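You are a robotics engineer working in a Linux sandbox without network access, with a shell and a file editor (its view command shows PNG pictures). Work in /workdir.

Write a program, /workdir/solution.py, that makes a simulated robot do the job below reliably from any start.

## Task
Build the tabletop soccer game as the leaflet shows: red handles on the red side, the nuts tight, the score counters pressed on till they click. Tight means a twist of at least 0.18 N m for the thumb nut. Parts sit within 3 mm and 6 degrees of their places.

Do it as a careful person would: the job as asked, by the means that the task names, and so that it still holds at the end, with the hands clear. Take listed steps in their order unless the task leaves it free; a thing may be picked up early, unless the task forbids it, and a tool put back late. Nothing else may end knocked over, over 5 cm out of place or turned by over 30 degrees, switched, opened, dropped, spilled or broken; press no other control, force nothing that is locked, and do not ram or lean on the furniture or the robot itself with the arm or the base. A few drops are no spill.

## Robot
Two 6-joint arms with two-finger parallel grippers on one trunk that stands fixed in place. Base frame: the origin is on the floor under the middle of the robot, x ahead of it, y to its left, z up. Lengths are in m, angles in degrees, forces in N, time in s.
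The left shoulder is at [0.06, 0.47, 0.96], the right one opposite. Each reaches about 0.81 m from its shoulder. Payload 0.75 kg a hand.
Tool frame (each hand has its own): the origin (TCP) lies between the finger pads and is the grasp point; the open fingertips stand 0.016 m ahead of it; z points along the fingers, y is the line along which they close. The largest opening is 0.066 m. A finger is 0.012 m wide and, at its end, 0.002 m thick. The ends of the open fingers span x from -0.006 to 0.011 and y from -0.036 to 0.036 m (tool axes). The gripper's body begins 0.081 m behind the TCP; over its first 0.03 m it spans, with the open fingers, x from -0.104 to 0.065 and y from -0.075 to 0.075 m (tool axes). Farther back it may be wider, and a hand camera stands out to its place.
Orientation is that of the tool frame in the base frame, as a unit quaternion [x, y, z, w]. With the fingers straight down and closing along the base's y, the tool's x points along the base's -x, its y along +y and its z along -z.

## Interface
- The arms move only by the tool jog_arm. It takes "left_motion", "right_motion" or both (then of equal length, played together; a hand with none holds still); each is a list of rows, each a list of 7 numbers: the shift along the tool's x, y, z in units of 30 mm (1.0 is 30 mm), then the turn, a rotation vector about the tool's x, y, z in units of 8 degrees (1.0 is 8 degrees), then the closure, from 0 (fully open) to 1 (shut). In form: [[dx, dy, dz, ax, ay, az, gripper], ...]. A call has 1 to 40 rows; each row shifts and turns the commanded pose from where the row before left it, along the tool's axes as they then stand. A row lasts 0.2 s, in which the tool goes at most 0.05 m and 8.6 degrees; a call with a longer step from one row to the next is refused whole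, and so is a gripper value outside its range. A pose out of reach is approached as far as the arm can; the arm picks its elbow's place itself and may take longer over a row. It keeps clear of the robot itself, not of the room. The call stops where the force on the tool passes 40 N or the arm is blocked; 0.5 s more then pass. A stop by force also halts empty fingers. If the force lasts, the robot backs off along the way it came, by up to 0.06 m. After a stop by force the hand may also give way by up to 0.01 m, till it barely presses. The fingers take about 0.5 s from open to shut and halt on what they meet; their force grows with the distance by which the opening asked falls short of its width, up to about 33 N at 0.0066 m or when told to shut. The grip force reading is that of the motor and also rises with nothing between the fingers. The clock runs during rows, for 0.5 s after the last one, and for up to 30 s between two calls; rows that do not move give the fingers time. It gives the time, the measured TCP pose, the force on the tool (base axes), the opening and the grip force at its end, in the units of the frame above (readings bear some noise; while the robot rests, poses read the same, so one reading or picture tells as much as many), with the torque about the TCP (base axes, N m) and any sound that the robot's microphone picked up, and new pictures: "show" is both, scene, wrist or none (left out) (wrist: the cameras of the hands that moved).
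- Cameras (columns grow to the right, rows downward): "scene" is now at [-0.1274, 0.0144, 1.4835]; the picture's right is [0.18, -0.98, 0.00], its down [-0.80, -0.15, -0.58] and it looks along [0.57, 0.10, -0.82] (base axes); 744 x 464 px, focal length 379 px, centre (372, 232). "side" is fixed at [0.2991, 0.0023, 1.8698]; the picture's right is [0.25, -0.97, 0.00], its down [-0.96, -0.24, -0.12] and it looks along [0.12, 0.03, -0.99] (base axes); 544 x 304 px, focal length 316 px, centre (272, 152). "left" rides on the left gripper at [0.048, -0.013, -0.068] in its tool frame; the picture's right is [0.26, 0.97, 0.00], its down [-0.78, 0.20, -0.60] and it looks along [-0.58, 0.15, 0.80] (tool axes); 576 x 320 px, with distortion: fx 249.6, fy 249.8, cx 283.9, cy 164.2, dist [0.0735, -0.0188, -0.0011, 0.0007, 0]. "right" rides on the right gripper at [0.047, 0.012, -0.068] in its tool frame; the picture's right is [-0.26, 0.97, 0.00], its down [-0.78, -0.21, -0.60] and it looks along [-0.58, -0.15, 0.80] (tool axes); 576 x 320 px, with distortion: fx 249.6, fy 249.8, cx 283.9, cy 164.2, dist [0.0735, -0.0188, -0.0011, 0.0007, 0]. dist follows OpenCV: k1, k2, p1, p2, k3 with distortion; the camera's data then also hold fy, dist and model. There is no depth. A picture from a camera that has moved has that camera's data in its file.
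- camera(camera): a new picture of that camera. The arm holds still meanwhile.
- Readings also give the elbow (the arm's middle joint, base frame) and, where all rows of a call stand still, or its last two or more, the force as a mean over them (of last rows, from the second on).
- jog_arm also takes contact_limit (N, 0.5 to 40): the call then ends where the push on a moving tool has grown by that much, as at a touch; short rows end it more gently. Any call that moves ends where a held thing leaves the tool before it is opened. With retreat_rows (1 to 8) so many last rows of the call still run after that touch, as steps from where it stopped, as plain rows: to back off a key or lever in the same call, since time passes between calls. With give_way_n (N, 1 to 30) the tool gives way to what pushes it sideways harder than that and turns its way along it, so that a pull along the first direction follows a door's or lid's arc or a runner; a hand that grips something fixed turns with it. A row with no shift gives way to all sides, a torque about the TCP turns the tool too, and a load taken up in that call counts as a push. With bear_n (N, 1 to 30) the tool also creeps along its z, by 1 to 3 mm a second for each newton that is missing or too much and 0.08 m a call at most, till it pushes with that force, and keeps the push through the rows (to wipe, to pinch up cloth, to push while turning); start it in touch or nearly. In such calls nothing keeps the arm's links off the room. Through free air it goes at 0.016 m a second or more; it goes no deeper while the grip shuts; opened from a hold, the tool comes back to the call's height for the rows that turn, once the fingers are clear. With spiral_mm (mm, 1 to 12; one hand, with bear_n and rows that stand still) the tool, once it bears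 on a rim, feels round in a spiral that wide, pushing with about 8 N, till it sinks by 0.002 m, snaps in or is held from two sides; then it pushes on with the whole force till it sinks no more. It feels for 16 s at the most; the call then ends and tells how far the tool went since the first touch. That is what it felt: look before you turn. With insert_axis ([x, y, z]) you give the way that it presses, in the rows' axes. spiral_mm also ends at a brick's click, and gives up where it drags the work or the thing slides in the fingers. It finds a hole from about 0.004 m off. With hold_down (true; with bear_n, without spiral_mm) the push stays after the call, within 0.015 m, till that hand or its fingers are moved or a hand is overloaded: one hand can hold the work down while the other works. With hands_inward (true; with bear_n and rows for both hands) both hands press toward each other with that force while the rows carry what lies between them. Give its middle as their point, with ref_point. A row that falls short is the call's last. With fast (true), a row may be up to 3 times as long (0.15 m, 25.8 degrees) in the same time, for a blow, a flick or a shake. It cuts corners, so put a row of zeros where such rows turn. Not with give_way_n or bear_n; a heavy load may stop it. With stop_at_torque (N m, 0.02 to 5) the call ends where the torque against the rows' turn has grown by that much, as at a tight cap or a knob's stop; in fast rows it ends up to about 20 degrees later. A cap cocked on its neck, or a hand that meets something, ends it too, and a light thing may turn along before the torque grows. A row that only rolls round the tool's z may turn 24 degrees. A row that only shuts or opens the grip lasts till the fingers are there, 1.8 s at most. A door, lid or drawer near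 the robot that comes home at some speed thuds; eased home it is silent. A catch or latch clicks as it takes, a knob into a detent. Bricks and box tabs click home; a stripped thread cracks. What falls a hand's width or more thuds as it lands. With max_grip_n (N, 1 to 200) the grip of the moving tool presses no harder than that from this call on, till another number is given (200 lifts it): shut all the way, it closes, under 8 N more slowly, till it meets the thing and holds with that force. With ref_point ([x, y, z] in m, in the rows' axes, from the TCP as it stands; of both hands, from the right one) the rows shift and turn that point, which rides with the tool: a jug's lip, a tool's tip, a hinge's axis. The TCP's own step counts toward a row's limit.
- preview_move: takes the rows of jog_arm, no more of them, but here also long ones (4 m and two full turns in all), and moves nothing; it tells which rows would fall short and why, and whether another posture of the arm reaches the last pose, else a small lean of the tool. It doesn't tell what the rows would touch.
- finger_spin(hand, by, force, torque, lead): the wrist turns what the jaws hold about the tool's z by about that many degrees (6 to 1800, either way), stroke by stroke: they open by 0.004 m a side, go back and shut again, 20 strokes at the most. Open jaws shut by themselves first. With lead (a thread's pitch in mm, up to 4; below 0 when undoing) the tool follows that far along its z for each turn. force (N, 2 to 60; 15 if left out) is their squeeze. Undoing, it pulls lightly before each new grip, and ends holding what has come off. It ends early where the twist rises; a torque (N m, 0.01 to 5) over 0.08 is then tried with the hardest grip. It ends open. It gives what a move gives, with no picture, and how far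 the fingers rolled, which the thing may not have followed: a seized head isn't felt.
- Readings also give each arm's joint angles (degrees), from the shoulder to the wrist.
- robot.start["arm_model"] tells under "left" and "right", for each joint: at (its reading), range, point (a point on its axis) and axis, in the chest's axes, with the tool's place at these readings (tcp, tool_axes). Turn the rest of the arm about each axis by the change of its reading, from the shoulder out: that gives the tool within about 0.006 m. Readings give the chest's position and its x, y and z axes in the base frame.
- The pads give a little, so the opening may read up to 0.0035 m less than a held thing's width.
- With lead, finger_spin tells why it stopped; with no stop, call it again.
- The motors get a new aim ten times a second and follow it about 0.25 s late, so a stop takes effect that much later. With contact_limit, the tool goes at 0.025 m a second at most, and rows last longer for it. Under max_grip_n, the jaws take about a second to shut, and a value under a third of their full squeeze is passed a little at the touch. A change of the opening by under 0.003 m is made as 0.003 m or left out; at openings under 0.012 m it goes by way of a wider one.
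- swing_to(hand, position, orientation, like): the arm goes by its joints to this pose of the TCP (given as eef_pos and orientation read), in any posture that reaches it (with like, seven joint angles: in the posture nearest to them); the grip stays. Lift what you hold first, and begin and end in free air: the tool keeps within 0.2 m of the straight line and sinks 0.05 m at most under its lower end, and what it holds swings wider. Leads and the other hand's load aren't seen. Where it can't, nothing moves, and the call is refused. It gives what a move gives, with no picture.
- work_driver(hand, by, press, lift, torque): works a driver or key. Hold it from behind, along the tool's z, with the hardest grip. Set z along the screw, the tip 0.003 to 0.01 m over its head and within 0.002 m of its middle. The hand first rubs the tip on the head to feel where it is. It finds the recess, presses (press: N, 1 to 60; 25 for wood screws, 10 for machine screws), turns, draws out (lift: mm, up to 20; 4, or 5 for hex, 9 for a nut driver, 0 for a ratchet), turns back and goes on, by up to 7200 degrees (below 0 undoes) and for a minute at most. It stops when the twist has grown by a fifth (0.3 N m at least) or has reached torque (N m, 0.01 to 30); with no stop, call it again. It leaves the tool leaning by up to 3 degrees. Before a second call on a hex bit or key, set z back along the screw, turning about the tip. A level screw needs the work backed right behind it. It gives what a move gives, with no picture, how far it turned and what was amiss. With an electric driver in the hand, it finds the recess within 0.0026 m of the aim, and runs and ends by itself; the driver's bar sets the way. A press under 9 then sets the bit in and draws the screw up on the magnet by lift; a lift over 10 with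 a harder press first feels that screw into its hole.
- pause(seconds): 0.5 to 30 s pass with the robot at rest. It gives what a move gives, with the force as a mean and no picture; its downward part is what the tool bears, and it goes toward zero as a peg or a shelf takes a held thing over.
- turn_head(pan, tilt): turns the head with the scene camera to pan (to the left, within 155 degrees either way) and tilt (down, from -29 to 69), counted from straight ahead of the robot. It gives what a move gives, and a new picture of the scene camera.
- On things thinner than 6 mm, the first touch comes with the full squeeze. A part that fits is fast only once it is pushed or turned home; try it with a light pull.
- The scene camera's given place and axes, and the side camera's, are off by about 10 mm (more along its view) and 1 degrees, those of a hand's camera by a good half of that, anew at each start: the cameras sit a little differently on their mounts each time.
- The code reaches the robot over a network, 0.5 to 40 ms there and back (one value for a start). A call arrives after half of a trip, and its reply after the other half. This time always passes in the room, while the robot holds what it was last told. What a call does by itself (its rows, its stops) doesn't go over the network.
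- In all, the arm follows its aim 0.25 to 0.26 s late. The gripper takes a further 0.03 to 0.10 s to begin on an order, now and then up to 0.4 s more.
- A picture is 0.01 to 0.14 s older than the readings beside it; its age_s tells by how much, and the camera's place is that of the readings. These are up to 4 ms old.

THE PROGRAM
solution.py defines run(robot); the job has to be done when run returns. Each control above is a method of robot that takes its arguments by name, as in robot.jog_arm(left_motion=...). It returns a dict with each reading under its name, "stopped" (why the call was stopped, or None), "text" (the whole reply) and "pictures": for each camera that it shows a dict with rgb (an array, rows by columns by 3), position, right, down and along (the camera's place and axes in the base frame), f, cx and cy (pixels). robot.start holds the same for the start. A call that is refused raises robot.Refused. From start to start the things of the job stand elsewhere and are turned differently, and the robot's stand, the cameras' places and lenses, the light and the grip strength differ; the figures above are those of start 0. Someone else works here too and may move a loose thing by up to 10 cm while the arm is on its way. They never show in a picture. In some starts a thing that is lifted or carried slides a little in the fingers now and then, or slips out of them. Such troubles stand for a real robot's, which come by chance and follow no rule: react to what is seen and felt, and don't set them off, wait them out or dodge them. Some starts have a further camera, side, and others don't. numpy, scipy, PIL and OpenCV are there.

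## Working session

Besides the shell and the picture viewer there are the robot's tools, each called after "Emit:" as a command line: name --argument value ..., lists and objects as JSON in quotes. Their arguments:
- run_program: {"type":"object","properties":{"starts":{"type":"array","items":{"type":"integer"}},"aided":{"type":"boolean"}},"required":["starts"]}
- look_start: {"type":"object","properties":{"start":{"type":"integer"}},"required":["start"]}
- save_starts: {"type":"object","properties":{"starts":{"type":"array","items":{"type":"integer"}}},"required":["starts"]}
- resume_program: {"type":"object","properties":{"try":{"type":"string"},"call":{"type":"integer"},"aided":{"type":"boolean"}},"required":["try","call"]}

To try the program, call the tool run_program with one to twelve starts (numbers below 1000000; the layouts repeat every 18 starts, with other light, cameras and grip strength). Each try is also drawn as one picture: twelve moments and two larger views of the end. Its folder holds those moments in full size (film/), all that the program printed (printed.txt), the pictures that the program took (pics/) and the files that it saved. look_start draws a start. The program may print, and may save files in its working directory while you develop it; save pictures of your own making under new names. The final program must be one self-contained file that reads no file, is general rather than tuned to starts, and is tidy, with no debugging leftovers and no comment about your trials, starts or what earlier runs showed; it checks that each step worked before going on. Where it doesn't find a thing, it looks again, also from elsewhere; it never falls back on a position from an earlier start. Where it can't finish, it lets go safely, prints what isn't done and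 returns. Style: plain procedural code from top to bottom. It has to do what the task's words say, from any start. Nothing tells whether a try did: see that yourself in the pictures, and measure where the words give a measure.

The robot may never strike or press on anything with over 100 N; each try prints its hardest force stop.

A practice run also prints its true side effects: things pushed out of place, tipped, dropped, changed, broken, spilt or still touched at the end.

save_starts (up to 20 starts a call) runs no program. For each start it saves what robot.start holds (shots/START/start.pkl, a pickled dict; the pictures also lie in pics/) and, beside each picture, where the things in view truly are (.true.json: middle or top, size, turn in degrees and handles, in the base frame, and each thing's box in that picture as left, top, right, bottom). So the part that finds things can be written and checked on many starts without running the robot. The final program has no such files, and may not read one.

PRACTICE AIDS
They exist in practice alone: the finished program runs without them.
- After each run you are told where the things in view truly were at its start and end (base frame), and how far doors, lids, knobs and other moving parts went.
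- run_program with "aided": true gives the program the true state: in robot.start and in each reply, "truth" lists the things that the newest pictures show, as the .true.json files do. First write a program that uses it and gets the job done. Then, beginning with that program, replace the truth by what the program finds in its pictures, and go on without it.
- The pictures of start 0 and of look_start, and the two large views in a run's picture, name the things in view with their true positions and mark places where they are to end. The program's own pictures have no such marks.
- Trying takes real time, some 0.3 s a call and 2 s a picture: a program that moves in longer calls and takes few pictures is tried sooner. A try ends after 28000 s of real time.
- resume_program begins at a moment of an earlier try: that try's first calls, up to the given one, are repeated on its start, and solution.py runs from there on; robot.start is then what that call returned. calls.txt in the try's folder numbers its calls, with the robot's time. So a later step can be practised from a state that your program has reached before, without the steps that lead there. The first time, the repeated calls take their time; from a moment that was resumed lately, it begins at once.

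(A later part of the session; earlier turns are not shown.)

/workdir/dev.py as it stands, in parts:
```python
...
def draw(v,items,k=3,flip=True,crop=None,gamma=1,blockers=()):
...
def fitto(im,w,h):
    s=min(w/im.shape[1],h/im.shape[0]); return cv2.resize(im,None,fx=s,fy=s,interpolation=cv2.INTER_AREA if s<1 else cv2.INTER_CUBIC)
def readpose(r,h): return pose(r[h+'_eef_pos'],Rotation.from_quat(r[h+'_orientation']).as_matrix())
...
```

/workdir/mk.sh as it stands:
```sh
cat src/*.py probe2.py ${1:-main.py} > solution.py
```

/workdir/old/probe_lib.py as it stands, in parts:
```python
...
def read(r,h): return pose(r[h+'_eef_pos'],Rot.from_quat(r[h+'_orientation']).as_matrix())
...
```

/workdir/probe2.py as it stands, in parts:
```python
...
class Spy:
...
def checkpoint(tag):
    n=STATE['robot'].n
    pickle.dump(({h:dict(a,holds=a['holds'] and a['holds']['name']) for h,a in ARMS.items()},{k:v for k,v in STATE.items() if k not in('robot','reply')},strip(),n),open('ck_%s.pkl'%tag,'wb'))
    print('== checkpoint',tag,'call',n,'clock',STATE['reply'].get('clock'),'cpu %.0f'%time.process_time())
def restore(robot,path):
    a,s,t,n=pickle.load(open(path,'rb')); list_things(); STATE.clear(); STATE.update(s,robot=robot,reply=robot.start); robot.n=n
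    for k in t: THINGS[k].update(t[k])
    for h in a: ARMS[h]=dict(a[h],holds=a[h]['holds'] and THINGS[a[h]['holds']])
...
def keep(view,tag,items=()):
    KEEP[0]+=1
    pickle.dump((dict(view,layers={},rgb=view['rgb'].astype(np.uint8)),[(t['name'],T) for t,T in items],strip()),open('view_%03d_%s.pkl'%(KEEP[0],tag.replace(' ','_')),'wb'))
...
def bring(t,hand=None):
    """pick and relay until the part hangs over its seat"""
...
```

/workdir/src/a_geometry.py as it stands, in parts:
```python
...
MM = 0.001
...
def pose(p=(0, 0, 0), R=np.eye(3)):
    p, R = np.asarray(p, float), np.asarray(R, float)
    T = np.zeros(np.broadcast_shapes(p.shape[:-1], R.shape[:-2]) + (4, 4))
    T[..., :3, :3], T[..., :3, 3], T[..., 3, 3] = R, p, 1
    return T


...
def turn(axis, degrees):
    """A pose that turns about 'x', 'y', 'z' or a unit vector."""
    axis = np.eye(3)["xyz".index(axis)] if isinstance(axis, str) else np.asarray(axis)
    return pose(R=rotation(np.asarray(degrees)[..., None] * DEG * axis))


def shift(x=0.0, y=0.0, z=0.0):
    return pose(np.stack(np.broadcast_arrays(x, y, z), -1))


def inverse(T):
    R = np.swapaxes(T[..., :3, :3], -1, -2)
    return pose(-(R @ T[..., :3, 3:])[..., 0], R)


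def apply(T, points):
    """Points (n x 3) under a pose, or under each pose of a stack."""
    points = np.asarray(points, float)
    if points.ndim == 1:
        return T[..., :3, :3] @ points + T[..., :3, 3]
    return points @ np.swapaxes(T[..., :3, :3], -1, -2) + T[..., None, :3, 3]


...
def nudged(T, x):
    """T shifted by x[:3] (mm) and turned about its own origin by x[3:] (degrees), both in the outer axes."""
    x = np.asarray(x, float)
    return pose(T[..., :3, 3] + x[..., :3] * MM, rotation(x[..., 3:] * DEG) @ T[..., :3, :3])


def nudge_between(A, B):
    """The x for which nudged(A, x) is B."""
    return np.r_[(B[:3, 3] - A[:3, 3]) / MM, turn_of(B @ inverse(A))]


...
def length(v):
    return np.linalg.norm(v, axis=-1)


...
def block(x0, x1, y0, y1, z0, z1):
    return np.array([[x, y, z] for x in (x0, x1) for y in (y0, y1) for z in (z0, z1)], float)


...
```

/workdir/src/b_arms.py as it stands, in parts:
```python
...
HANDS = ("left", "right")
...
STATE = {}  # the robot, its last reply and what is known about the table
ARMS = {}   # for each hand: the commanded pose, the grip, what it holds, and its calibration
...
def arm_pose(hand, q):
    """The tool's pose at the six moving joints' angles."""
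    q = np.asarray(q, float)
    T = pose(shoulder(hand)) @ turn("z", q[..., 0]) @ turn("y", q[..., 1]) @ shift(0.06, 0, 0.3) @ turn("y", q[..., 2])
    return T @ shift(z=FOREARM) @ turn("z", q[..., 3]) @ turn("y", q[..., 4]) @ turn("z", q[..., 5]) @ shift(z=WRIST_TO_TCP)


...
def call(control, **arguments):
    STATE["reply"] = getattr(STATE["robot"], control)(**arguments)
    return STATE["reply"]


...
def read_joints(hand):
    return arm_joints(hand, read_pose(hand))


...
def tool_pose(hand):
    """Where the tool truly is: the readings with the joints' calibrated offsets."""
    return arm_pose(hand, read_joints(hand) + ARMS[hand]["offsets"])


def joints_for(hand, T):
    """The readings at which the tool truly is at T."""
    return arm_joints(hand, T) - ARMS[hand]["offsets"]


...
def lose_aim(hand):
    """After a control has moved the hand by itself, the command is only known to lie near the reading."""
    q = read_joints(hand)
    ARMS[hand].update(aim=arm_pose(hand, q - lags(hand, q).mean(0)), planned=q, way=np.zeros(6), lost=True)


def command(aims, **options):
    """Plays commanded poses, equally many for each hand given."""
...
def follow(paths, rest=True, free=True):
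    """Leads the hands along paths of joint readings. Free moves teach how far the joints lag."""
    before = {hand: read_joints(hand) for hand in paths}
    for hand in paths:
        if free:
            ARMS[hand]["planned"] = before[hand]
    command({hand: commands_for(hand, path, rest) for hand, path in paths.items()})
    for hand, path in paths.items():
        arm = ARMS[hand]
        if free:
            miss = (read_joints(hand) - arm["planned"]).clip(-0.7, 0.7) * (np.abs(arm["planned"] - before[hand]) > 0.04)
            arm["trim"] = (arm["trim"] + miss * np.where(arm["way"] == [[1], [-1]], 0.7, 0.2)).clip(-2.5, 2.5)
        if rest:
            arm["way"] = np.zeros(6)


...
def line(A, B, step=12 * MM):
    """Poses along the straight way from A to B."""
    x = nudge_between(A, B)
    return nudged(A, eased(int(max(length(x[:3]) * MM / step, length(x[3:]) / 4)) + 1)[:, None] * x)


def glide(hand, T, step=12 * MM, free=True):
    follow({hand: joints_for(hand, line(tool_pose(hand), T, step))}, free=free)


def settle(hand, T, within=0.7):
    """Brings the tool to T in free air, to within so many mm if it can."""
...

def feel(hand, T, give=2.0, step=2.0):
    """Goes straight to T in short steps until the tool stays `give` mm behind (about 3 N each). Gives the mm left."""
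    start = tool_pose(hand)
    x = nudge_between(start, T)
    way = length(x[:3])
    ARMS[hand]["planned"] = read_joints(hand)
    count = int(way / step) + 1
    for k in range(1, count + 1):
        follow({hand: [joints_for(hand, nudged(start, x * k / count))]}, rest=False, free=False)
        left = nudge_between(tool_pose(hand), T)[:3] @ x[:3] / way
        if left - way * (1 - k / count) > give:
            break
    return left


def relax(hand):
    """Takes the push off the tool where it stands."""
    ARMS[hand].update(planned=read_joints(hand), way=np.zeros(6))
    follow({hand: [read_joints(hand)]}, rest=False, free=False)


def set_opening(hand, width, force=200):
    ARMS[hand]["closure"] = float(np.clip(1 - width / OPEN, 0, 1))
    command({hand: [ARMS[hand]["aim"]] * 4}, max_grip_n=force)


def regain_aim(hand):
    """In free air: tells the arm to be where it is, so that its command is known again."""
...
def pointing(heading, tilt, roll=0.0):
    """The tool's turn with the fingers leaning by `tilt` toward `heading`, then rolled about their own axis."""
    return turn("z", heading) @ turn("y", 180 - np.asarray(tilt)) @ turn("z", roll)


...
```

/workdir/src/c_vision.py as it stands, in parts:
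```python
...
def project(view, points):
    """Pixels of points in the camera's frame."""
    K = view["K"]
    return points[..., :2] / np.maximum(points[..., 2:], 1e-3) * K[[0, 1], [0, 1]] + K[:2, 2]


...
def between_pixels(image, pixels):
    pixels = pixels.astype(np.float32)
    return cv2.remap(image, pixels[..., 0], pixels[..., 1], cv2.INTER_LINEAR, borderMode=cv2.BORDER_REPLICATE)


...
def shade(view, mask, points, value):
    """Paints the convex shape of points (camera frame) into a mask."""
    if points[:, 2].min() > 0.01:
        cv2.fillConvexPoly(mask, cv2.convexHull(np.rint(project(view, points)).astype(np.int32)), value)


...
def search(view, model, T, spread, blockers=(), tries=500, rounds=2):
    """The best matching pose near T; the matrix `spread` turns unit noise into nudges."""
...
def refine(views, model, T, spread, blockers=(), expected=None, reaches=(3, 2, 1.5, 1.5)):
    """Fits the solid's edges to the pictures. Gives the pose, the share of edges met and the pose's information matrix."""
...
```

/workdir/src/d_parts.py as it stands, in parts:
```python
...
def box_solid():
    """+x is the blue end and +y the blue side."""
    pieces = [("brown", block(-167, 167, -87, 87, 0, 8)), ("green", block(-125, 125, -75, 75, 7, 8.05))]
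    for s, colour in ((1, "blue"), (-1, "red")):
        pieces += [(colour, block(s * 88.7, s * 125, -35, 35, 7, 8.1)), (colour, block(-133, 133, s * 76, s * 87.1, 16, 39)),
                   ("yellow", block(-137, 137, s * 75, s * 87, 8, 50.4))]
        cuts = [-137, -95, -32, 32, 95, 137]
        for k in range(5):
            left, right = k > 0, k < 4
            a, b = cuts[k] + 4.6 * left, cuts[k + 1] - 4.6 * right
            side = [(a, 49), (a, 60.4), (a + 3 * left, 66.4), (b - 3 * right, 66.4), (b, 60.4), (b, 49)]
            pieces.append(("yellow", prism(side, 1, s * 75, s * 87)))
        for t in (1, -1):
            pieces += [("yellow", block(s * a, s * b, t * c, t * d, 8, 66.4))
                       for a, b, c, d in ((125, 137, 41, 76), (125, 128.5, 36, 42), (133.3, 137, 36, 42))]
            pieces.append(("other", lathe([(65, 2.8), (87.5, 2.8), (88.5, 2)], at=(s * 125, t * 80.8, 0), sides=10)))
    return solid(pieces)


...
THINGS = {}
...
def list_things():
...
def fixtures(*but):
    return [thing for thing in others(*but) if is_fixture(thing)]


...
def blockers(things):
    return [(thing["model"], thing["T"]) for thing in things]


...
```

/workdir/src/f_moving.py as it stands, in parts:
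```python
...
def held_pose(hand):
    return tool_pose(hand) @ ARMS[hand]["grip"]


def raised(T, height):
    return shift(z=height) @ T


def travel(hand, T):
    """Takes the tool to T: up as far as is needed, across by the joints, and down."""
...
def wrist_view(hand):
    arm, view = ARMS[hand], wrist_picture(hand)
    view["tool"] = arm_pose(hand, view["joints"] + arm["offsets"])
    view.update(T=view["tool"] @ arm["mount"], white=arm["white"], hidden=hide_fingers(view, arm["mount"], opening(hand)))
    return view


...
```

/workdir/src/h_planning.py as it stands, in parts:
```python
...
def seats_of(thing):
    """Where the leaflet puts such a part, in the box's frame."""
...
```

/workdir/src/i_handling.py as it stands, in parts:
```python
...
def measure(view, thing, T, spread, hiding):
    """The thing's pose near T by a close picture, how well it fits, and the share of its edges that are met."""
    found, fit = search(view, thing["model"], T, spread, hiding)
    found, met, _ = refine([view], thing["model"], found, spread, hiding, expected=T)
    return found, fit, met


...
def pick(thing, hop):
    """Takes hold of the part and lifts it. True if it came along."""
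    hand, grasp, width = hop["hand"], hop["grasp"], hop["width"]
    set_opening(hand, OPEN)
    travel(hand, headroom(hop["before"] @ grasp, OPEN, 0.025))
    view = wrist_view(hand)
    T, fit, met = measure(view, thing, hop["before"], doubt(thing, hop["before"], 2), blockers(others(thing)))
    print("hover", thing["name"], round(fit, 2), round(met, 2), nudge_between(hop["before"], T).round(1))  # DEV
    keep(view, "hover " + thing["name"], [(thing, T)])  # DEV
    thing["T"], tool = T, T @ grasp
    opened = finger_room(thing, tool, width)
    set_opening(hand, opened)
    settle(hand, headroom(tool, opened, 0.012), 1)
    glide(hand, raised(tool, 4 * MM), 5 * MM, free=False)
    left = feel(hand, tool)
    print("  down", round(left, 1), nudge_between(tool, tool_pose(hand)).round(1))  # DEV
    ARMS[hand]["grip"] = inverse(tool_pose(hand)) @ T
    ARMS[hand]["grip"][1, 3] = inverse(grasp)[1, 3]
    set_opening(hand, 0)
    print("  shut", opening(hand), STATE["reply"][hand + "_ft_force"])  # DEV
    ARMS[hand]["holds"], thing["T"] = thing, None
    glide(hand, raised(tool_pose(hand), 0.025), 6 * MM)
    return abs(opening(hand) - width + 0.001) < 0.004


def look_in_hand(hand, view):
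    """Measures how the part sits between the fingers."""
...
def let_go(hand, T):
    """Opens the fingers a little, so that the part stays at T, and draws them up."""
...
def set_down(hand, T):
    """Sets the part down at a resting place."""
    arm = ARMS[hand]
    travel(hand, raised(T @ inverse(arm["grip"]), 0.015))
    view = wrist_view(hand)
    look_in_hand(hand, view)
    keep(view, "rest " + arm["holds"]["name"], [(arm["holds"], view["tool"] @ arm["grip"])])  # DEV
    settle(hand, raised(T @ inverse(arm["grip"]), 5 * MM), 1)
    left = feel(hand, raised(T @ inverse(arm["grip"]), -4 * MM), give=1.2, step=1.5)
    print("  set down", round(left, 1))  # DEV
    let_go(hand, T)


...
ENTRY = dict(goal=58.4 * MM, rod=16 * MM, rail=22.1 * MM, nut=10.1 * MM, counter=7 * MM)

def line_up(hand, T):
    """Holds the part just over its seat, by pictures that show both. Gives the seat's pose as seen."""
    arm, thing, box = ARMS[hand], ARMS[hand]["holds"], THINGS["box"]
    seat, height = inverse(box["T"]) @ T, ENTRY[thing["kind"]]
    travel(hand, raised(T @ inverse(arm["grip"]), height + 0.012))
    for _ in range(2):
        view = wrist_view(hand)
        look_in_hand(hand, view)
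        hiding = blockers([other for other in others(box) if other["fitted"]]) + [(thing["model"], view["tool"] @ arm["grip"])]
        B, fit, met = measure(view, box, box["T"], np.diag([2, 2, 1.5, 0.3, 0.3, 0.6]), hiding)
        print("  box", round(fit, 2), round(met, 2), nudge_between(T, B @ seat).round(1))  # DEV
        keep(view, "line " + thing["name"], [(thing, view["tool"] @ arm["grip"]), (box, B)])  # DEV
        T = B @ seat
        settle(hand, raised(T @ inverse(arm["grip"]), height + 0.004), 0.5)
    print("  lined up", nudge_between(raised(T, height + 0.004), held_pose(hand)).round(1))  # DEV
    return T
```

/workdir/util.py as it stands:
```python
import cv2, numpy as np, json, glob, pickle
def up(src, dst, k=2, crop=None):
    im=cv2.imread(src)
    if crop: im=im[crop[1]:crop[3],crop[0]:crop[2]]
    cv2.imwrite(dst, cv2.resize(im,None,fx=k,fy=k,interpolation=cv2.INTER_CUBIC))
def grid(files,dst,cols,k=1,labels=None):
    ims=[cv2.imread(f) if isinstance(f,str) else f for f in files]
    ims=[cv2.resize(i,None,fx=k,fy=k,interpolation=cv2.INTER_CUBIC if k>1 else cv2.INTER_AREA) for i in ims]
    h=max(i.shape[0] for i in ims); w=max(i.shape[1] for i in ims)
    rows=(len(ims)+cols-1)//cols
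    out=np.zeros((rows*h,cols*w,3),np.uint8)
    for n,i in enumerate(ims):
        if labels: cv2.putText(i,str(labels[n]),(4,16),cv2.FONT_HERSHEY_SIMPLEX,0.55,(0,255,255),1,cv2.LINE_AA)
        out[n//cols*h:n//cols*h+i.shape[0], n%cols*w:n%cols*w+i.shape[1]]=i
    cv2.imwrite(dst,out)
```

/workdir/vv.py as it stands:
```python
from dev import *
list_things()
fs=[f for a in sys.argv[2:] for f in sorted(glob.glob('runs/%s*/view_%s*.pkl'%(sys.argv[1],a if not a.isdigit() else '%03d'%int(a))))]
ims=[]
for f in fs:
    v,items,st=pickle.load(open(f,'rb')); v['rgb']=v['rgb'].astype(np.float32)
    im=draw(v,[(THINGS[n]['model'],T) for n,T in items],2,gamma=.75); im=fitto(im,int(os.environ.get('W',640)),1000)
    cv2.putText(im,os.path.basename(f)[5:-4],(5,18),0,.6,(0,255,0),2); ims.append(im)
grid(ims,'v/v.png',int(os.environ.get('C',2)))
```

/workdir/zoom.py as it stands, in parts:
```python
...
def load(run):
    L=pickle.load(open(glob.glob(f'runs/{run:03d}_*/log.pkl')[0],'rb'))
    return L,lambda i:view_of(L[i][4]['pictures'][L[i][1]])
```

View /workdir/v/v.png

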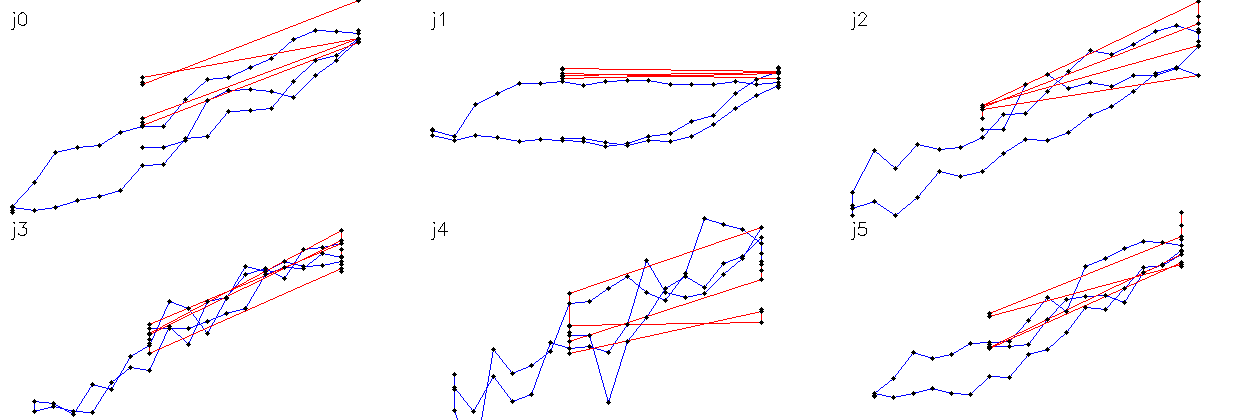

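```bash
cd /workdir && cat > t.py <<'EOF'
from dev import *
L=pickle.load(open('runs/017_start14/log.pkl','rb'))
c=np.array([l[0] for l in L]); q=np.array([l[1] for l in L]); J=np.array([l[3] for l in L])[:,[0,1,3,4,5,6]]
R=turn('z',-50)
for k in list(range(9,15))+list(range(28,34))+list(range(47,61)):
    print(k,nudge_between(R@L[0][2],R@L[k][2]).round(2),nudge_between(R@arm_pose('right',c[0]),R@arm_pose('right',c[k])).round(2),J[k]-J[0],L[k][3][2])
EOF
python3 t.py
```

```text
9 [ -6.75   5.56 -10.4    0.59   2.    -0.31] [-11.72   7.27 -24.39   0.79   3.9   -0.36] [0.4 0.7 0.8 0.4 0.6 0.6] 0.0
10 [ -8.88   6.38 -13.4    0.58   2.57  -0.31] [-13.1    8.07 -27.04   0.87   4.33  -0.41] [0.5 0.9 1.  0.4 0.7 0.7] 0.0
11 [ -9.3    6.42 -14.1    0.58   2.57  -0.31] [-13.1    8.07 -27.04   0.87   4.33  -0.41] [0.5 0.9 1.1 0.4 0.7 0.7] 0.0
12 [ -9.45   6.43 -14.3    0.48   2.64  -0.31] [-13.1    8.07 -27.04   0.87   4.33  -0.41] [0.5 0.9 1.2 0.4 0.7 0.7] 0.0
13 [ -9.65   6.52 -14.6    0.55   2.73  -0.3 ] [-13.1    8.07 -27.04   0.87   4.33  -0.41] [0.5 0.9 1.2 0.4 0.7 0.7] 0.0
14 [-10.43   6.52 -14.8    0.52   2.89  -0.3 ] [-11.72   7.27 -24.39   0.79   3.9   -0.36] [0.5 1.  1.2 0.4 0.9 0.7] 0.0
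28 [ 4.47 -3.3   1.5  -0.56 -1.17  0.19] [ 5.94 -4.12 13.97 -0.48 -2.16  0.19] [-0.2  0.2 -0.4 -0.6 -0.7 -0.3] 0.0
29 [ 5.44 -4.31  3.2  -0.56 -1.17  0.19] [ 7.08 -4.95 16.8  -0.58 -2.59  0.22] [-0.3  0.2 -0.8 -0.6 -0.4 -0.4] 0.0
30 [ 5.71 -4.47  3.9  -0.56 -1.17  0.19] [ 7.08 -4.95 16.8  -0.58 -2.59  0.22] [-0.3  0.2 -0.8 -0.6 -0.3 -0.4] 0.0
31 [ 5.92 -4.56  4.4  -0.56 -1.17  0.19] [ 7.08 -4.95 16.8  -0.58 -2.59  0.22] [-0.3  0.1 -0.9 -0.6 -0.3 -0.4] 0.0
32 [ 5.92 -4.56  4.9  -0.63 -1.27  0.21] [ 7.08 -4.95 16.8  -0.58 -2.59  0.22] [-0.3  0.1 -0.9 -0.6 -0.3 -0.4] 0.0
33 [ 6.2  -4.59  5.2  -0.6  -1.43  0.21] [ 5.94 -4.12 13.97 -0.48 -2.16  0.19] [-0.3  0.1 -0.9 -0.6 -0.4 -0.4] 0.0
47 [ -7.15   5.88 -12.8    0.63   2.25  -0.31] [-11.72   7.27 -24.39   0.79   3.9   -0.36] [0.4 1.1 0.6 0.6 0.8 0.5] 0.0
48 [ -7.64   6.77 -13.5    0.67   2.5   -0.3 ] [-13.1    8.07 -27.04   0.87   4.33  -0.41] [0.5 1.1 0.7 0.6 0.8 0.7] 0.0
49 [ -3.92   1.41 -11.7    0.04   1.65   0.14] [-0.  0. -0. -0.  0.  0.] [0.1 1.2 0.3 0.  0.4 0. ] 0.0
50 [ -2.55   0.86 -11.    -0.07   1.3    0.13] [-0.  0. -0. -0.  0.  0.] [ 0.1  1.1  0.2 -0.2  0.   0. ] 0.0
51 [ -2.41   0.85 -10.7   -0.04   1.14   0.13] [-0.  0. -0. -0.  0.  0.] [ 0.1  1.1  0.2 -0.2  0.   0. ] 0.0
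52 [ -8.79   6.59 -16.4    0.67   2.5   -0.3 ] [-13.1    8.07 -27.04   0.87   4.33  -0.41] [0.5 1.1 1.3 0.6 0.2 0.6] 0.0
53 [ -9.27   6.84 -16.8    0.74   2.6   -0.29] [-13.1    8.07 -27.04   0.87   4.33  -0.41] [0.5 1.1 1.4 0.6 0.2 0.6] 0.0
54 [ -9.75   6.96 -16.9    0.74   2.6   -0.29] [-13.1    8.07 -27.04   0.87   4.33  -0.41] [0.5 1.1 1.4 0.6 0.2 0.6] 0.0
55 [ -3.29   2.98 -11.1    0.     1.4    0.14] [-0.  0. -0. -0.  0.  0.] [0.3 1.1 0.2 0.  0.2 0.1] 0.0
56 [ -3.04   2.54 -10.7   -0.07   1.3    0.13] [-0.  0. -0. -0.  0.  0.] [ 0.2  1.1  0.2 -0.1  0.2  0.1] 0.0
57 [ -2.79   2.23 -10.4   -0.13   1.21   0.12] [-0.  0. -0. -0.  0.  0.] [ 0.2  1.1  0.1 -0.1  0.2  0.1] 0.0
58 [ -8.26   7.82 -15.1    0.5    2.48  -0.2 ] [-13.1    8.07 -27.04   0.87   4.33  -0.41] [0.7 1.1 1.  0.4 0.5 0.8] 0.0
59 [ -8.84   8.51 -16.     0.64   2.66  -0.3 ] [-13.1    8.07 -27.04   0.87   4.33  -0.41] [0.7 1.2 1.  0.5 0.6 0.8] 0.0
60 [ -9.04   8.6  -16.2    0.55   2.73  -0.3 ] [-13.1    8.07 -27.04   0.87   4.33  -0.41] [0.7 1.2 1.  0.5 0.6 0.8] 0.0
```

```bash
cd /workdir && cat > t.py <<'EOF'
from dev import *
L=pickle.load(open('runs/017_start14/log.pkl','rb'))
c=np.array([l[0] for l in L]); R=turn('z',-50)
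X=np.array([nudge_between(R@L[0][2],R@l[2]) for l in L]); C=np.array([nudge_between(R@arm_pose('right',c[0]),R@arm_pose('right',x)) for x in c])
for j,n in ((0,'rad'),(1,'tan'),(2,'z'),(4,'pitch')):
    print(n,'d cmd',np.diff(C[:,j])[0].round(2),'d read',np.diff(X[:49,j]).round(1 if j<3 else 2).tolist())
EOF
python3 t.py
```

```text
rad d cmd -1.24 d read [0.0, -1.0, -2.0, 0.1, -1.1, -0.2, -0.7, -0.9, -1.0, -2.1, -0.4, -0.1, -0.2, -0.8, 0.2, 0.8, 2.0, 0.5, 1.0, 0.8, 1.7, 0.5, 1.3, 1.9, 0.5, 0.1, 1.1, 2.5, 1.0, 0.3, 0.2, 0.0, 0.3, -0.1, -0.4, -1.6, -1.0, -0.1, -1.1, -0.6, -0.6, -2.2, -0.3, -0.7, -1.2, -2.1, -1.1, -0.5]
tan d cmd 0.82 d read [0.0, 0.3, 2.0, 0.6, 0.2, 0.7, -0.1, 0.9, 1.0, 0.8, 0.0, 0.0, 0.1, -0.0, 0.1, -0.3, -1.1, -0.3, -1.1, -0.9, -0.4, -1.0, -1.0, -0.5, -1.3, -0.0, -0.9, -1.1, -1.0, -0.2, -0.1, 0.0, -0.0, 0.0, 0.3, 0.9, 0.6, 1.1, 1.0, 0.8, 1.0, 1.3, 0.5, 0.2, 1.0, 1.6, 0.2, 0.9]
z d cmd -2.76 d read [0.0, -2.1, -0.4, 0.1, -0.3, -0.5, -2.5, -2.3, -2.4, -3.0, -0.7, -0.2, -0.3, -0.2, 0.0, 1.2, 0.7, -0.1, 0.6, 1.2, 1.7, 0.6, 0.8, 1.2, 0.1, 1.2, 3.1, 4.0, 1.7, 0.7, 0.5, 0.5, 0.3, 0.1, -0.8, -1.1, -0.2, -0.1, -1.0, -0.3, -0.4, -1.7, -1.5, -2.2, -2.0, -4.3, -2.5, -0.7]
pitch d cmd 0.43 d read [0.0, 0.0, 0.51, 0.09, 0.26, 0.12, 0.25, 0.41, 0.35, 0.57, 0.0, 0.07, 0.09, 0.16, 0.0, -0.16, -0.51, -0.16, -0.13, -0.12, -0.39, -0.16, -0.22, -0.51, -0.12, -0.16, -0.29, -1.14, 0.0, 0.0, 0.0, -0.1, -0.16, 0.16, 0.0, 0.29, 0.35, 0.0, 0.21, 0.07, 0.22, 0.66, 0.03, 0.25, 0.32, 0.7, 0.41, 0.25]
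```

```bash
cd /workdir && cat > t.py <<'EOF'
from dev import *
for f in sorted(glob.glob('runs/00[3-9]*/log.pkl'))[:6]:
    L=pickle.load(open(f,'rb')); M={}
    for l in L:
        r=[x for x in l if isinstance(x,dict) and 'pictures' in x]
        if not r: continue
        r=r[0]
        for h in HANDS:
            p=r['pictures'].get(h)
            if p is not None and h+'_eef_pos' in r:
                T=pose(p['position'],np.c_[p['right'],p['down'],p['along']]); M.setdefault(h,[]).append(inverse(readpose(r,h))@T)
    for h,m in M.items():
        x=np.array([nudge_between(m[0],a) for a in m]); print(f,h,len(m),x.std(0))
print(p['position'],p['right'])
EOF
python3 t.py
```

```text
runs/004_start10/log.pkl left 10 [0.58 0.16 0.24 0.05 0.05 0.03]
runs/004_start10/log.pkl right 26 [0.18 0.2  0.24 0.05 0.05 0.03]
runs/005_start14/log.pkl right 5 [0.1  0.19 0.26 0.04 0.02 0.02]
runs/005_start14/log.pkl left 5 [0.15 0.06 0.1  0.04 0.04 0.04]
runs/006_start14/log.pkl right 22 [0.28 0.29 0.13 0.05 0.04 0.05]
runs/006_start14/log.pkl left 22 [0.7  0.7  0.25 0.06 0.05 0.03]
runs/007_start14/log.pkl left 8 [0.43 0.16 0.12 0.06 0.05 0.04]
runs/009_start14/log.pkl left 35 [0.73 0.77 0.22 0.05 0.05 0.04]
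runs/009_start14/log.pkl right 25 [0.33 0.27 0.11 0.06 0.05 0.05]
[ 0.33 -0.02  0.94] [-0.97  0.25  0.05]
```

```bash
cd /workdir && cat > m_x.py <<'EOF'
def run(robot):
    robot=Spy(robot)
    restore(robot,'/workdir/runs/016_start14/ck_box.pkl')
    h='right'; arm=ARMS[h]; rng=np.random.default_rng(0)
    for T,step,gain in ((shift(.40,-.05,.86)@pointing(50,10,20),1,.6),(shift(.45,.0,.86)@pointing(50,30,0),2,.6),(shift(.30,-.1,.86)@pointing(0,0,60),1,.9),(shift(.40,-.05,.86)@pointing(50,0,100),.5,.6)):
        R=turn('z',-50)
        travel(h,raised(T,.04))
        follow({h:joints_for(h,line(tool_pose(h),raised(T,step*.012),.005))},rest=False)
        out=[]
        for k in range(14):
            miss=nudge_between(tool_pose(h),T); out.append(np.r_[R[:3,:3]@miss[:3],length(miss[3:])])
            command({h:[nudged(arm['aim'],np.r_[gain*miss[:2],-step,.3*miss[3:]])]})
        out=np.array(out).round(1)
        print('step',step,'gain',gain)
        for j in range(4): print(' ',' '.join('%4.1f'%v for v in out[:,j]))
        arm['planned']=read_joints(h)
EOF
sh mk.sh m_x.py
```

```text
(no output)
```

Emit:
resume_program --try "016_start14" --call 88

```text
start 14: the program ran to its end; ended at 268 s after 64 calls; force stops 0; side effects: none; picture: runs/018_start14/film.png
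truly, at the start (base frame, m): soccer game box middle [0.445, 0.08, 0.784], turned -90.0 degrees; red keeper rod middle [0.413, 0.375, 0.787], turned -99.0 degrees; blue striker rod middle [0.43, 0.48, 0.787], turned -99.0 degrees; red striker rod middle [0.404, 0.32, 0.787], turned -99.0 degrees; blue keeper rod middle [0.421, 0.426, 0.787], turned -99.0 degrees; red goal middle [0.533, -0.221, 0.783], turned -18.0 degrees; top rail middle [0.435, -0.298, 0.762], turned 0.0 degrees; blue goal middle [0.429, -0.226, 0.783], turned 99.0 degrees; top rail middle [0.435, -0.352, 0.762], turned 0.0 degrees; red score counter middle [0.351, -0.126, 0.756], turned 101.0 degrees; thumb nut middle [0.57, -0.147, 0.755], turned -90.0 degrees; thumb nut middle [0.51, -0.147, 0.755], turned -90.0 degrees; blue score counter middle [0.291, -0.231, 0.756], turned -7.0 degrees; thumb nut middle [0.61, -0.303, 0.749], turned -121.0 degrees; thumb nut middle [0.335, -0.195, 0.755], turned -98.0 degrees; soccer parts board middle [0.435, -0.25, 0.748], turned -90.0 degrees
truly, at the end (base frame, m): soccer game box middle [0.334, 0.086, 0.784], turned -92.0 degrees; red keeper rod middle [0.413, 0.375, 0.787], turned -99.0 degrees; blue striker rod middle [0.43, 0.48, 0.787], turned -99.0 degrees; red striker rod middle [0.404, 0.32, 0.787], turned -99.0 degrees; blue keeper rod middle [0.421, 0.426, 0.787], turned -99.0 degrees; red goal middle [0.533, -0.221, 0.783], turned -18.0 degrees; top rail middle [0.435, -0.298, 0.762], turned 0.0 degrees; blue goal middle [0.429, -0.226, 0.783], turned 99.0 degrees; top rail middle [0.435, -0.352, 0.762], turned 0.0 degrees; red score counter middle [0.351, -0.126, 0.756], turned 101.0 degrees; thumb nut middle [0.57, -0.147, 0.755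], turned -90.0 degrees; thumb nut middle [0.51, -0.147, 0.755], turned -90.0 degrees; blue score counter middle [0.291, -0.231, 0.756], turned -7.0 degrees; thumb nut middle [0.61, -0.303, 0.749], turned -121.0 degrees; thumb nut middle [0.335, -0.195, 0.755], turned -98.0 degrees; soccer parts board middle [0.435, -0.25, 0.748], turned -90.0 degrees
step 1 gain 0.6
   0.3  0.3  0.1 -0.2  0.2 -0.1 -0.6  0.3  0.6  0.9  0.8  0.4  0.8 -1.7
  -0.2 -0.3 -0.5 -0.4 -1.3 -1.1 -0.5  0.2  0.2  0.5  0.2  0.3  0.6  0.2
  -12.2 -11.7 -11.5 -9.9 -8.9 -7.8 -7.3 -5.9 -5.3 -2.5 -2.0 -0.5  1.9  1.8
   0.2  0.2  0.2  0.3  0.5  0.2  0.2  0.1  0.2  0.3  0.2  0.4  0.6  0.2
step 2 gain 0.6
  -1.0 -0.3 -0.4  0.5  1.2  1.7  1.7 -1.5 -2.0 -0.3 -0.3 -0.1  1.7  1.7
  -0.8 -1.2 -1.2 -1.2 -1.3 -0.6 -0.6 -0.3 -0.1 -0.1 -0.2  0.6  0.6  0.7
  -28.2 -25.2 -24.0 -21.6 -15.9 -11.4 -9.2 -10.8 -10.5 -6.9 -6.7 -5.2 -1.1  3.1
   0.6  0.6  0.6  0.7  0.4  0.7  0.9  0.3  0.6  0.3  0.5  0.5  0.3  0.5
step 1 gain 0.9
  -3.3  0.0  0.7  2.4  2.1 -0.2 -1.9 -2.3 -0.6  0.4  0.6  0.3  0.3  0.2
  -0.9 -0.5 -0.5 -0.3 -0.3 -0.2  0.3  0.1  0.1  0.4 -0.0 -0.1 -0.0  0.0
  -15.5 -12.7 -11.2 -8.3 -7.1 -5.6 -5.4 -4.8 -2.6 -1.2 -0.6 -0.5 -0.2  0.0
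   1.0  0.5  0.4  0.2  0.4  0.4  0.1  0.2  0.1  0.1  0.1  0.2  0.3  0.3
step 0.5 gain 0.6
   0.3 -0.0  0.1  1.9  1.8  1.8 -0.3 -2.0 -1.6 -0.2 -0.0 -0.0  0.3  1.3
  -0.8 -0.9 -0.9 -0.9 -0.9 -0.4 -0.6 -0.2 -0.0  0.1  0.1  0.2  1.0  0.9
  -5.0 -3.9 -3.5  0.4  1.5  2.5  3.2  3.5  5.5  7.8  8.5  8.8 11.8 13.3
   0.4  0.4  0.3  0.6  0.8  0.8  0.5  0.2  0.2  0.3  0.3  0.2  0.2  0.3
```

```bash
cd /workdir
python3 - <<'EOF'
s=open('src/b_arms.py').read()
a=s.index('def feel(hand'); b=s.index('def relax(hand')
s=s[:a]+'''def feel(hand, z, give=2.5, step=2.0):
    """Lowers the tool to the height z in short steps, until it stays `give` mm behind (2 to 3 N each). Gives the mm left."""
    start = tool_pose(hand)
    ARMS[hand]["planned"] = read_joints(hand)
    trace = []  # DEV
    for height in np.linspace(start[2, 3], z, int(abs(start[2, 3] - z) / MM / step) + 2)[1:]:
        follow({hand: [joints_for(hand, raised(start, height - start[2, 3]))]}, rest=False, free=False)
        trace.append("%.1f/%.0f" % ((tool_pose(hand)[2, 3] - height) / MM, STATE["reply"][hand + "_ft_force"][2]))  # DEV
        if tool_pose(hand)[2, 3] - height > give * MM:
            break
    print("    feel", *trace[-8:], "drift", nudge_between(start, tool_pose(hand))[:2].round(1))  # DEV
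    return (tool_pose(hand)[2, 3] - z) / MM


'''+s[b:]
s=s.replace('''def glide(hand, T, step''','''def raised(T, height):
    return shift(z=height) @ T


def glide(hand, T, step''')
s=s.replace('''    for hand in paths:
        if free:
            ARMS[hand]["planned"] = before[hand]
''','''    for hand in paths:
        if rest:
            ARMS[hand]["planned"] = before[hand]
''')
open('src/b_arms.py','w').write(s)
s=open('src/f_moving.py').read()
s=s.replace('''def raised(T, height):
    return shift(z=height) @ T


''','')
open('src/f_moving.py','w').write(s)
s=open('src/i_handling.py').read()
s=s.replace('''    glide(hand, raised(tool, 4 * MM), 5 * MM, free=False)
    left = feel(hand, tool)
    print("  down", round(left, 1), nudge_between(tool, tool_pose(hand)).round(1))  # DEV
''','''    glide(hand, tool, 4 * MM, free=False)
    print("  down", nudge_between(tool, tool_pose(hand)).round(1))  # DEV
''')
s=s.replace('''feel(hand, raised(T @ inverse(arm["grip"]), -4 * MM), give=1.2, step=1.5)''','''feel(hand, (T @ inverse(arm["grip"]))[2, 3] - 4 * MM, give=2, step=1.5)''')
open('src/i_handling.py','w').write(s)
EOF
cat >> probe2.py <<'EOF'
def insert(t,hand,T):
    z=(T@inverse(ARMS[hand]['grip']))[2,3]; e=ENTRY[t['kind']]
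    left=feel(hand,z+e-.008,step=1.5); print('entry',round(left,1),nudge_between(T,held_pose(hand)))
    if left>3: return False
    left=feel(hand,z-.004,step=4,give=3); print('down',round(left,1),nudge_between(T,held_pose(hand)),STATE['reply'][hand+'_ft_force'])
    let_go(hand,T); t['fitted']=True
    return True
EOF
cat > m_x.py <<'EOF'
def run(robot):
    robot=Spy(robot)
    restore(robot,'/workdir/runs/016_start14/ck_box.pkl')
    for n in ('blue goal','red goal','red keeper rod','blue keeper rod','red striker rod','blue striker rod'):
        t=THINGS[n]; hand,T=bring(t); checkpoint('over_'+n.replace(' ','_'))
        if not insert(t,hand,T): return
    checkpoint('rods')
    t=THINGS['rail 1']; hand,T=bring(t); checkpoint('over_rail')
    insert(t,hand,T)
EOF
sh mk.sh m_x.py
```

```text
(no output)
```

Emit:
resume_program --try "016_start14" --call 88

```text
start 14: the program ran to its end; ended at 252 s after 29 calls; force stops 0; side effects: mg blue goal is still touched; picture: runs/019_start14/film.png
truly, at the start (base frame, m): soccer game box middle [0.445, 0.08, 0.784], turned -90.0 degrees; red keeper rod middle [0.413, 0.375, 0.787], turned -99.0 degrees; blue striker rod middle [0.43, 0.48, 0.787], turned -99.0 degrees; red striker rod middle [0.404, 0.32, 0.787], turned -99.0 degrees; blue keeper rod middle [0.421, 0.426, 0.787], turned -99.0 degrees; red goal middle [0.533, -0.221, 0.783], turned -18.0 degrees; top rail middle [0.435, -0.298, 0.762], turned 0.0 degrees; blue goal middle [0.429, -0.226, 0.783], turned 99.0 degrees; top rail middle [0.435, -0.352, 0.762], turned 0.0 degrees; red score counter middle [0.351, -0.126, 0.756], turned 101.0 degrees; thumb nut middle [0.57, -0.147, 0.755], turned -90.0 degrees; thumb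 nut middle [0.51, -0.147, 0.755], turned -90.0 degrees; blue score counter middle [0.291, -0.231, 0.756], turned -7.0 degrees; thumb nut middle [0.61, -0.303, 0.749], turned -121.0 degrees; thumb nut middle [0.335, -0.195, 0.755], turned -98.0 degrees; soccer parts board middle [0.435, -0.25, 0.748], turned -90.0 degrees
truly, at the end (base frame, m): soccer game box middle [0.334, 0.087, 0.784], turned -92.0 degrees; red keeper rod middle [0.413, 0.375, 0.787], turned -99.0 degrees; blue striker rod middle [0.43, 0.48, 0.787], turned -99.0 degrees; red striker rod middle [0.404, 0.32, 0.787], turned -99.0 degrees; blue keeper rod middle [0.421, 0.426, 0.787], turned -99.0 degrees; red goal middle [0.533, -0.221, 0.783], turned -18.0 degrees; top rail middle [0.435, -0.298, 0.762], turned 0.0 degrees; blue goal middle [0.33, -0.054, 0.843], turned 88.0 degrees; top rail middle [0.435, -0.352, 0.762], turned 0.0 degrees; red score counter middle [0.351, -0.126, 0.756], turned 101.0 degrees; thumb nut middle [0.57, -0.147, 0.755], turned -90.0 degrees; thumb nut middle [0.51, -0.147, 0.755], turned -90.0 degrees; blue score counter middle [0.291, -0.231, 0.756], turned -9.0 degrees; thumb nut middle [0.61, -0.303, 0.749], turned -121.0 degrees; thumb nut middle [0.335, -0.195, 0.755], turned -98.0 degrees; soccer parts board middle [0.435, -0.25, 0.748], turned -90.0 degrees
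look blue goal [(np.float32(0.87), np.float64(0.81)), (np.float32(0.86), np.float64(0.83))] [ 4.8  0.1 -9.   0.6  0.5 -0.8] (429.9 -204.8 745.5 yaw -80.3 tilt 0.2)
plan blue goal right 0.0 0 0 (332.1 -36.7 748.0 yaw -91.0 tilt 0.0) True
hover blue goal 0.81 0.87 [ 0.6  0.4  0.   0.1 -0.1 -0. ]
  down [ 0.4  0.1  1.2 -0.2 -0.2 -0. ]
  shut 0.0371 [6.1, 2.6, 3.7]
  in hand 0.82 0.83 [-0.4 -0.9  0.3  1.  -0.1 -0.2]
  box 0.83 0.97 [ 0.8 -0.1  0.2 -0.  -0.2 -0.1]
  in hand 0.82 0.85 [-0.1  0.2  0.  -0.3 -0.1 -0. ]
  box 0.84 0.92 [ 0.3  1.7 -0.4 -0.1  0.3 -0.2]
  lined up [ 0.8  0.2  0.7 -0.1 -0.  -0.1]
== checkpoint over_blue_goal call 111 clock 248.2 cpu 3
    feel -1.4/1 -0.8/3 -0.2/3 -0.0/11 1.4/11 2.8/13 drift [0.2 1.1]
entry 7.0 [ 1.25  1.77 57.5   0.29 -0.23 -0.09]
```

```bash
cd /workdir && cat > vv.py <<'EOF'
from dev import *
list_things()
fs=[f for a in sys.argv[2:] for f in sorted(glob.glob('runs/%s*/view_%s*.pkl'%(sys.argv[1],a if not a.isdigit() else '%03d'%int(a))))]
ims=[]
for f in fs:
    v,items,st=pickle.load(open(f,'rb')); v['rgb']=v['rgb'].astype(np.float32)
    its=[(THINGS[n]['model'],T) for n,T in items]
    im=draw(v,its,2,gamma=.75,blockers=its+[(THINGS[n]['model'],t['T']) for n,t in st.items() if t['fitted'] and n not in dict(items)]); im=fitto(im,int(os.environ.get('W',640)),1000)
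    cv2.putText(im,os.path.basename(f)[5:-4],(5,18),0,.6,(0,255,0),2); ims.append(im)
grid(ims,'v/v.png',min(len(ims),int(os.environ.get('C',2))))
EOF
W=1000 python3 vv.py 019 4
```

```text
(no output)
```

View /workdir/v/v.png

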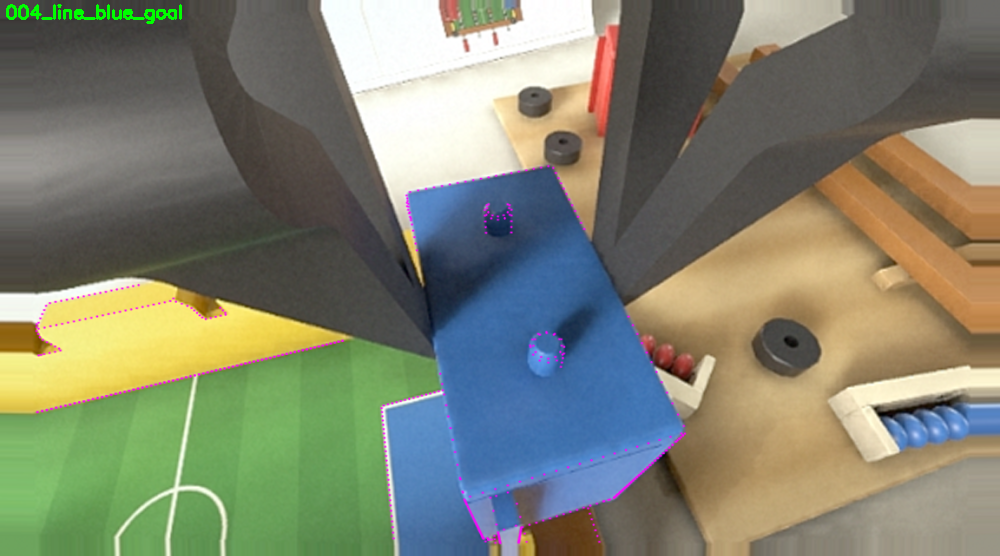

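```bash
cd /workdir && cat > t.py <<'EOF'
from dev import *
list_things(); box=THINGS['box']
v,items,st=pickle.load(open(glob.glob('runs/016_start14/view_008*')[0],'rb')); v['rgb']=v['rgb'].astype(np.float32)
T,f,m=measure(v,box,st['box']['T'],np.diag([2,2,2,.5,.5,.5]),[(THINGS['red goal']['model'],items[0][1]),(THINGS['blue goal']['model'],st['blue goal']['T'])]); print(f,m)
def prof(P):
    return between_pixels(v['rgb'],project(v,apply(inverse(v['T'])@T,P.reshape(-1,3)*MM)).reshape(P.shape[:2]+(2,)))
P=np.moveaxis(np.mgrid[-80:80:.25,-135:135:.25,8:9],0,-1)[:,:,0][...,[1,0,2]]
im=prof(P)[:,:,::-1].astype(np.uint8).copy(); cv2.imwrite('v/v.png',cv2.resize(im,None,fx=.7,fy=.7))
def edges(line,xs,name):
    g=line.mean(0); w=g.min(1); k=w.argmax(); a=(w[k]+w[:k][:8].mean())/2; b=(w[k]+w[-8:].mean())/2
    print(name,'peak %.2f'%xs[k],'from %.2f to %.2f'%(xs[np.argmax(w>a)],xs[len(w)-1-np.argmax(w[::-1]>b)]),g[k])
xs=np.arange(-96,-82,.1); edges(prof(np.array([[[x,y,8] for x in xs] for y in range(-25,25)],float)),xs,'area x')
xs=np.arange(-42,-28,.1); edges(prof(np.array([[[x,y,8] for y in xs] for x in range(-112,-95)],float)),xs,'area y-')
xs=np.arange(28,42,.1); edges(prof(np.array([[[x,y,8] for y in xs] for x in range(-112,-95)],float)),xs,'area y+')
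xs=np.arange(-7,7,.1); edges(prof(np.array([[[x,y,8] for x in xs] for y in range(35,60)],float)),xs,'mid')
xs=np.arange(12,28,.1); edges(prof(np.array([[[x,y,8] for x in xs] for y in range(-2,3)],float)),xs,'circle')
EOF
python3 t.py
```

```text
0.7711141 0.9047619047619048
area x peak -88.10 from -88.90 to -87.30 [96.49 83.22 68.58]
area y- peak -33.80 from -34.70 to -33.00 [133.33 111.44  89.27]
area y+ peak 34.40 from 33.40 to 36.20 [24.18 19.44 15.76]
mid peak 0.30 from -0.60 to 1.30 [194.3  199.72 147.67]
circle peak 22.00 from 21.10 to 22.90 [148.12 151.04 112.45]
```

View /workdir/v/v.png

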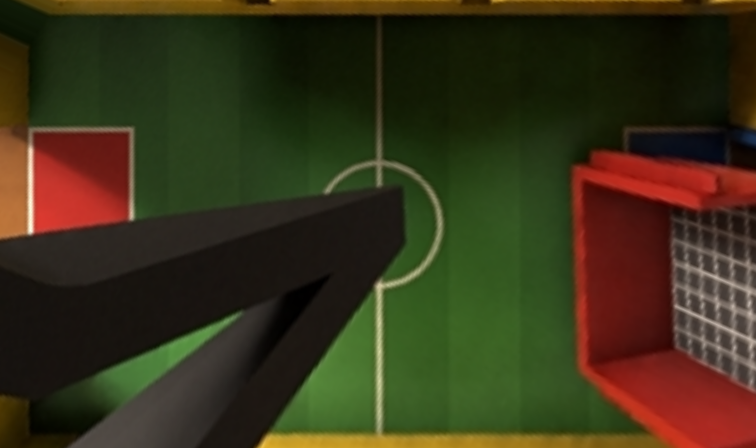

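```bash
cd /workdir && python3 - <<'EOF'
s=open('src/d_parts.py').read()
s=s.replace('''    pieces = [("brown", block(-167, 167, -87, 87, 0, 8)), ("green", block(-125, 125, -75, 75, 7, 8.05))]
''','''    pieces = [("brown", block(-167, 167, -87, 87, 0, 8)), ("green", block(-125, 125, -75, 75, 7, 8.05)),
              ("other", block(-0.8, 0.8, -75, 75, 7, 8.1))]
''')
s=s.replace('''        pieces += [(colour, block(s * 88.7, s * 125, -35, 35, 7, 8.1)), (colour, block(-133, 133, s * 76, s * 87.1, 16, 39)),
                   ("yellow", block(-137, 137, s * 75, s * 87, 8, 50.4))]
''','''        pieces += [("other", block(s * 87.5, s * 125, -35, 35, 7, 8.1)), (colour, block(s * 89, s * 123.5, -33.5, 33.5, 7, 8.15)),
                   (colour, block(-133, 133, s * 76, s * 87.1, 16, 39)), ("yellow", block(-137, 137, s * 75, s * 87, 8, 50.4))]
''')
open('src/d_parts.py','w').write(s)
s=open('src/i_handling.py').read()
a=s.index('def line_up(')
s=s[:a]+'''def past_part(hand, view):
    """The view with a blank where the held part is."""
    arm, mask = ARMS[hand], np.zeros(view["hidden"].shape, np.uint8)
    for corners in arm["holds"]["model"]["corners"]:
        shade(view, mask, apply(inverse(arm["mount"]) @ arm["grip"], corners), 1)
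    return dict(view, hidden=view["hidden"] | (cv2.dilate(mask, np.ones((7, 7))) > 0), layers={0: view["layers"][0]})


def line_up(hand, T):
    """Holds the part just over its seat T, by pictures that show both. Gives the seat's pose as seen."""
    arm, thing = ARMS[hand], ARMS[hand]["holds"]
    base = THINGS[thing["name"].replace("counter", "goal") if thing["kind"] == "counter" else "box"]
    seat, height, hiding = inverse(base["T"]) @ T, ENTRY[thing["kind"]], blockers(fixtures(base))
    spread, views, B = np.diag([2, 2, 1.5, 0.3, 0.3, 0.6]), [], base["T"]
    for above in (0.05, 0.015):
        (glide if views else travel)(hand, raised(T @ inverse(arm["grip"]), height + above))
        view = wrist_view(hand)
        look_in_hand(hand, view)
        views.append(past_part(hand, view))
        B, fit = search(views[0], base["model"], base["T"], spread, hiding)
        B, met, _ = refine(views, base["model"], B, spread, hiding, expected=base["T"])
        print("  base", round(fit, 2), round(met, 2), nudge_between(T, B @ seat).round(1))  # DEV
        keep(view, "line " + thing["name"], [(thing, view["tool"] @ arm["grip"]), (base, B)])  # DEV
        T = B @ seat
    settle(hand, raised(T @ inverse(arm["grip"]), height + 0.004), 0.8)
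    print("  lined up", nudge_between(raised(T, height + 0.004), held_pose(hand)).round(1))  # DEV
    return T


def bear(hand, force, rows=3, **options):
    """Presses straight down with so many N."""
    still = [[0, 0, 0, 0, 0, 0, ARMS[hand]["closure"]]] * rows
    reply = call("jog_arm", **{hand + "_motion": still}, bear_n=force, insert_axis=list(-tool_pose(hand)[2, :3]), **options)
    lose_aim(hand)
    return reply
'''
open('src/i_handling.py','w').write(s)
EOF
cat > m_x.py <<'EOF'
def run(robot):
    robot=Spy(robot)
    restore(robot,'/workdir/runs/019_start14/ck_over_blue_goal.pkl')
    h='right'; t=THINGS['blue goal']; T=THINGS['box']['T']@seats_of(t)[0]
    def p(tag): print(tag,nudge_between(T,held_pose(h)).round(1),STATE['reply'][h+'_ft_force'],STATE['reply']['clock'])
    p('start'); bear(h,10,spiral_mm=4); p('spiral')
    call('pause',seconds=1); p('pause')
    set_opening(h,.05); p('open'); ARMS[h]['holds']=None
    regain_aim(h); p('regain')
    for k in range(3):
        glide(h,raised(tool_pose(h),.006)); p('up')
    glide(h,raised(tool_pose(h),.03)); p('up')
EOF
sh mk.sh m_x.py
```

```text
(no output)
```

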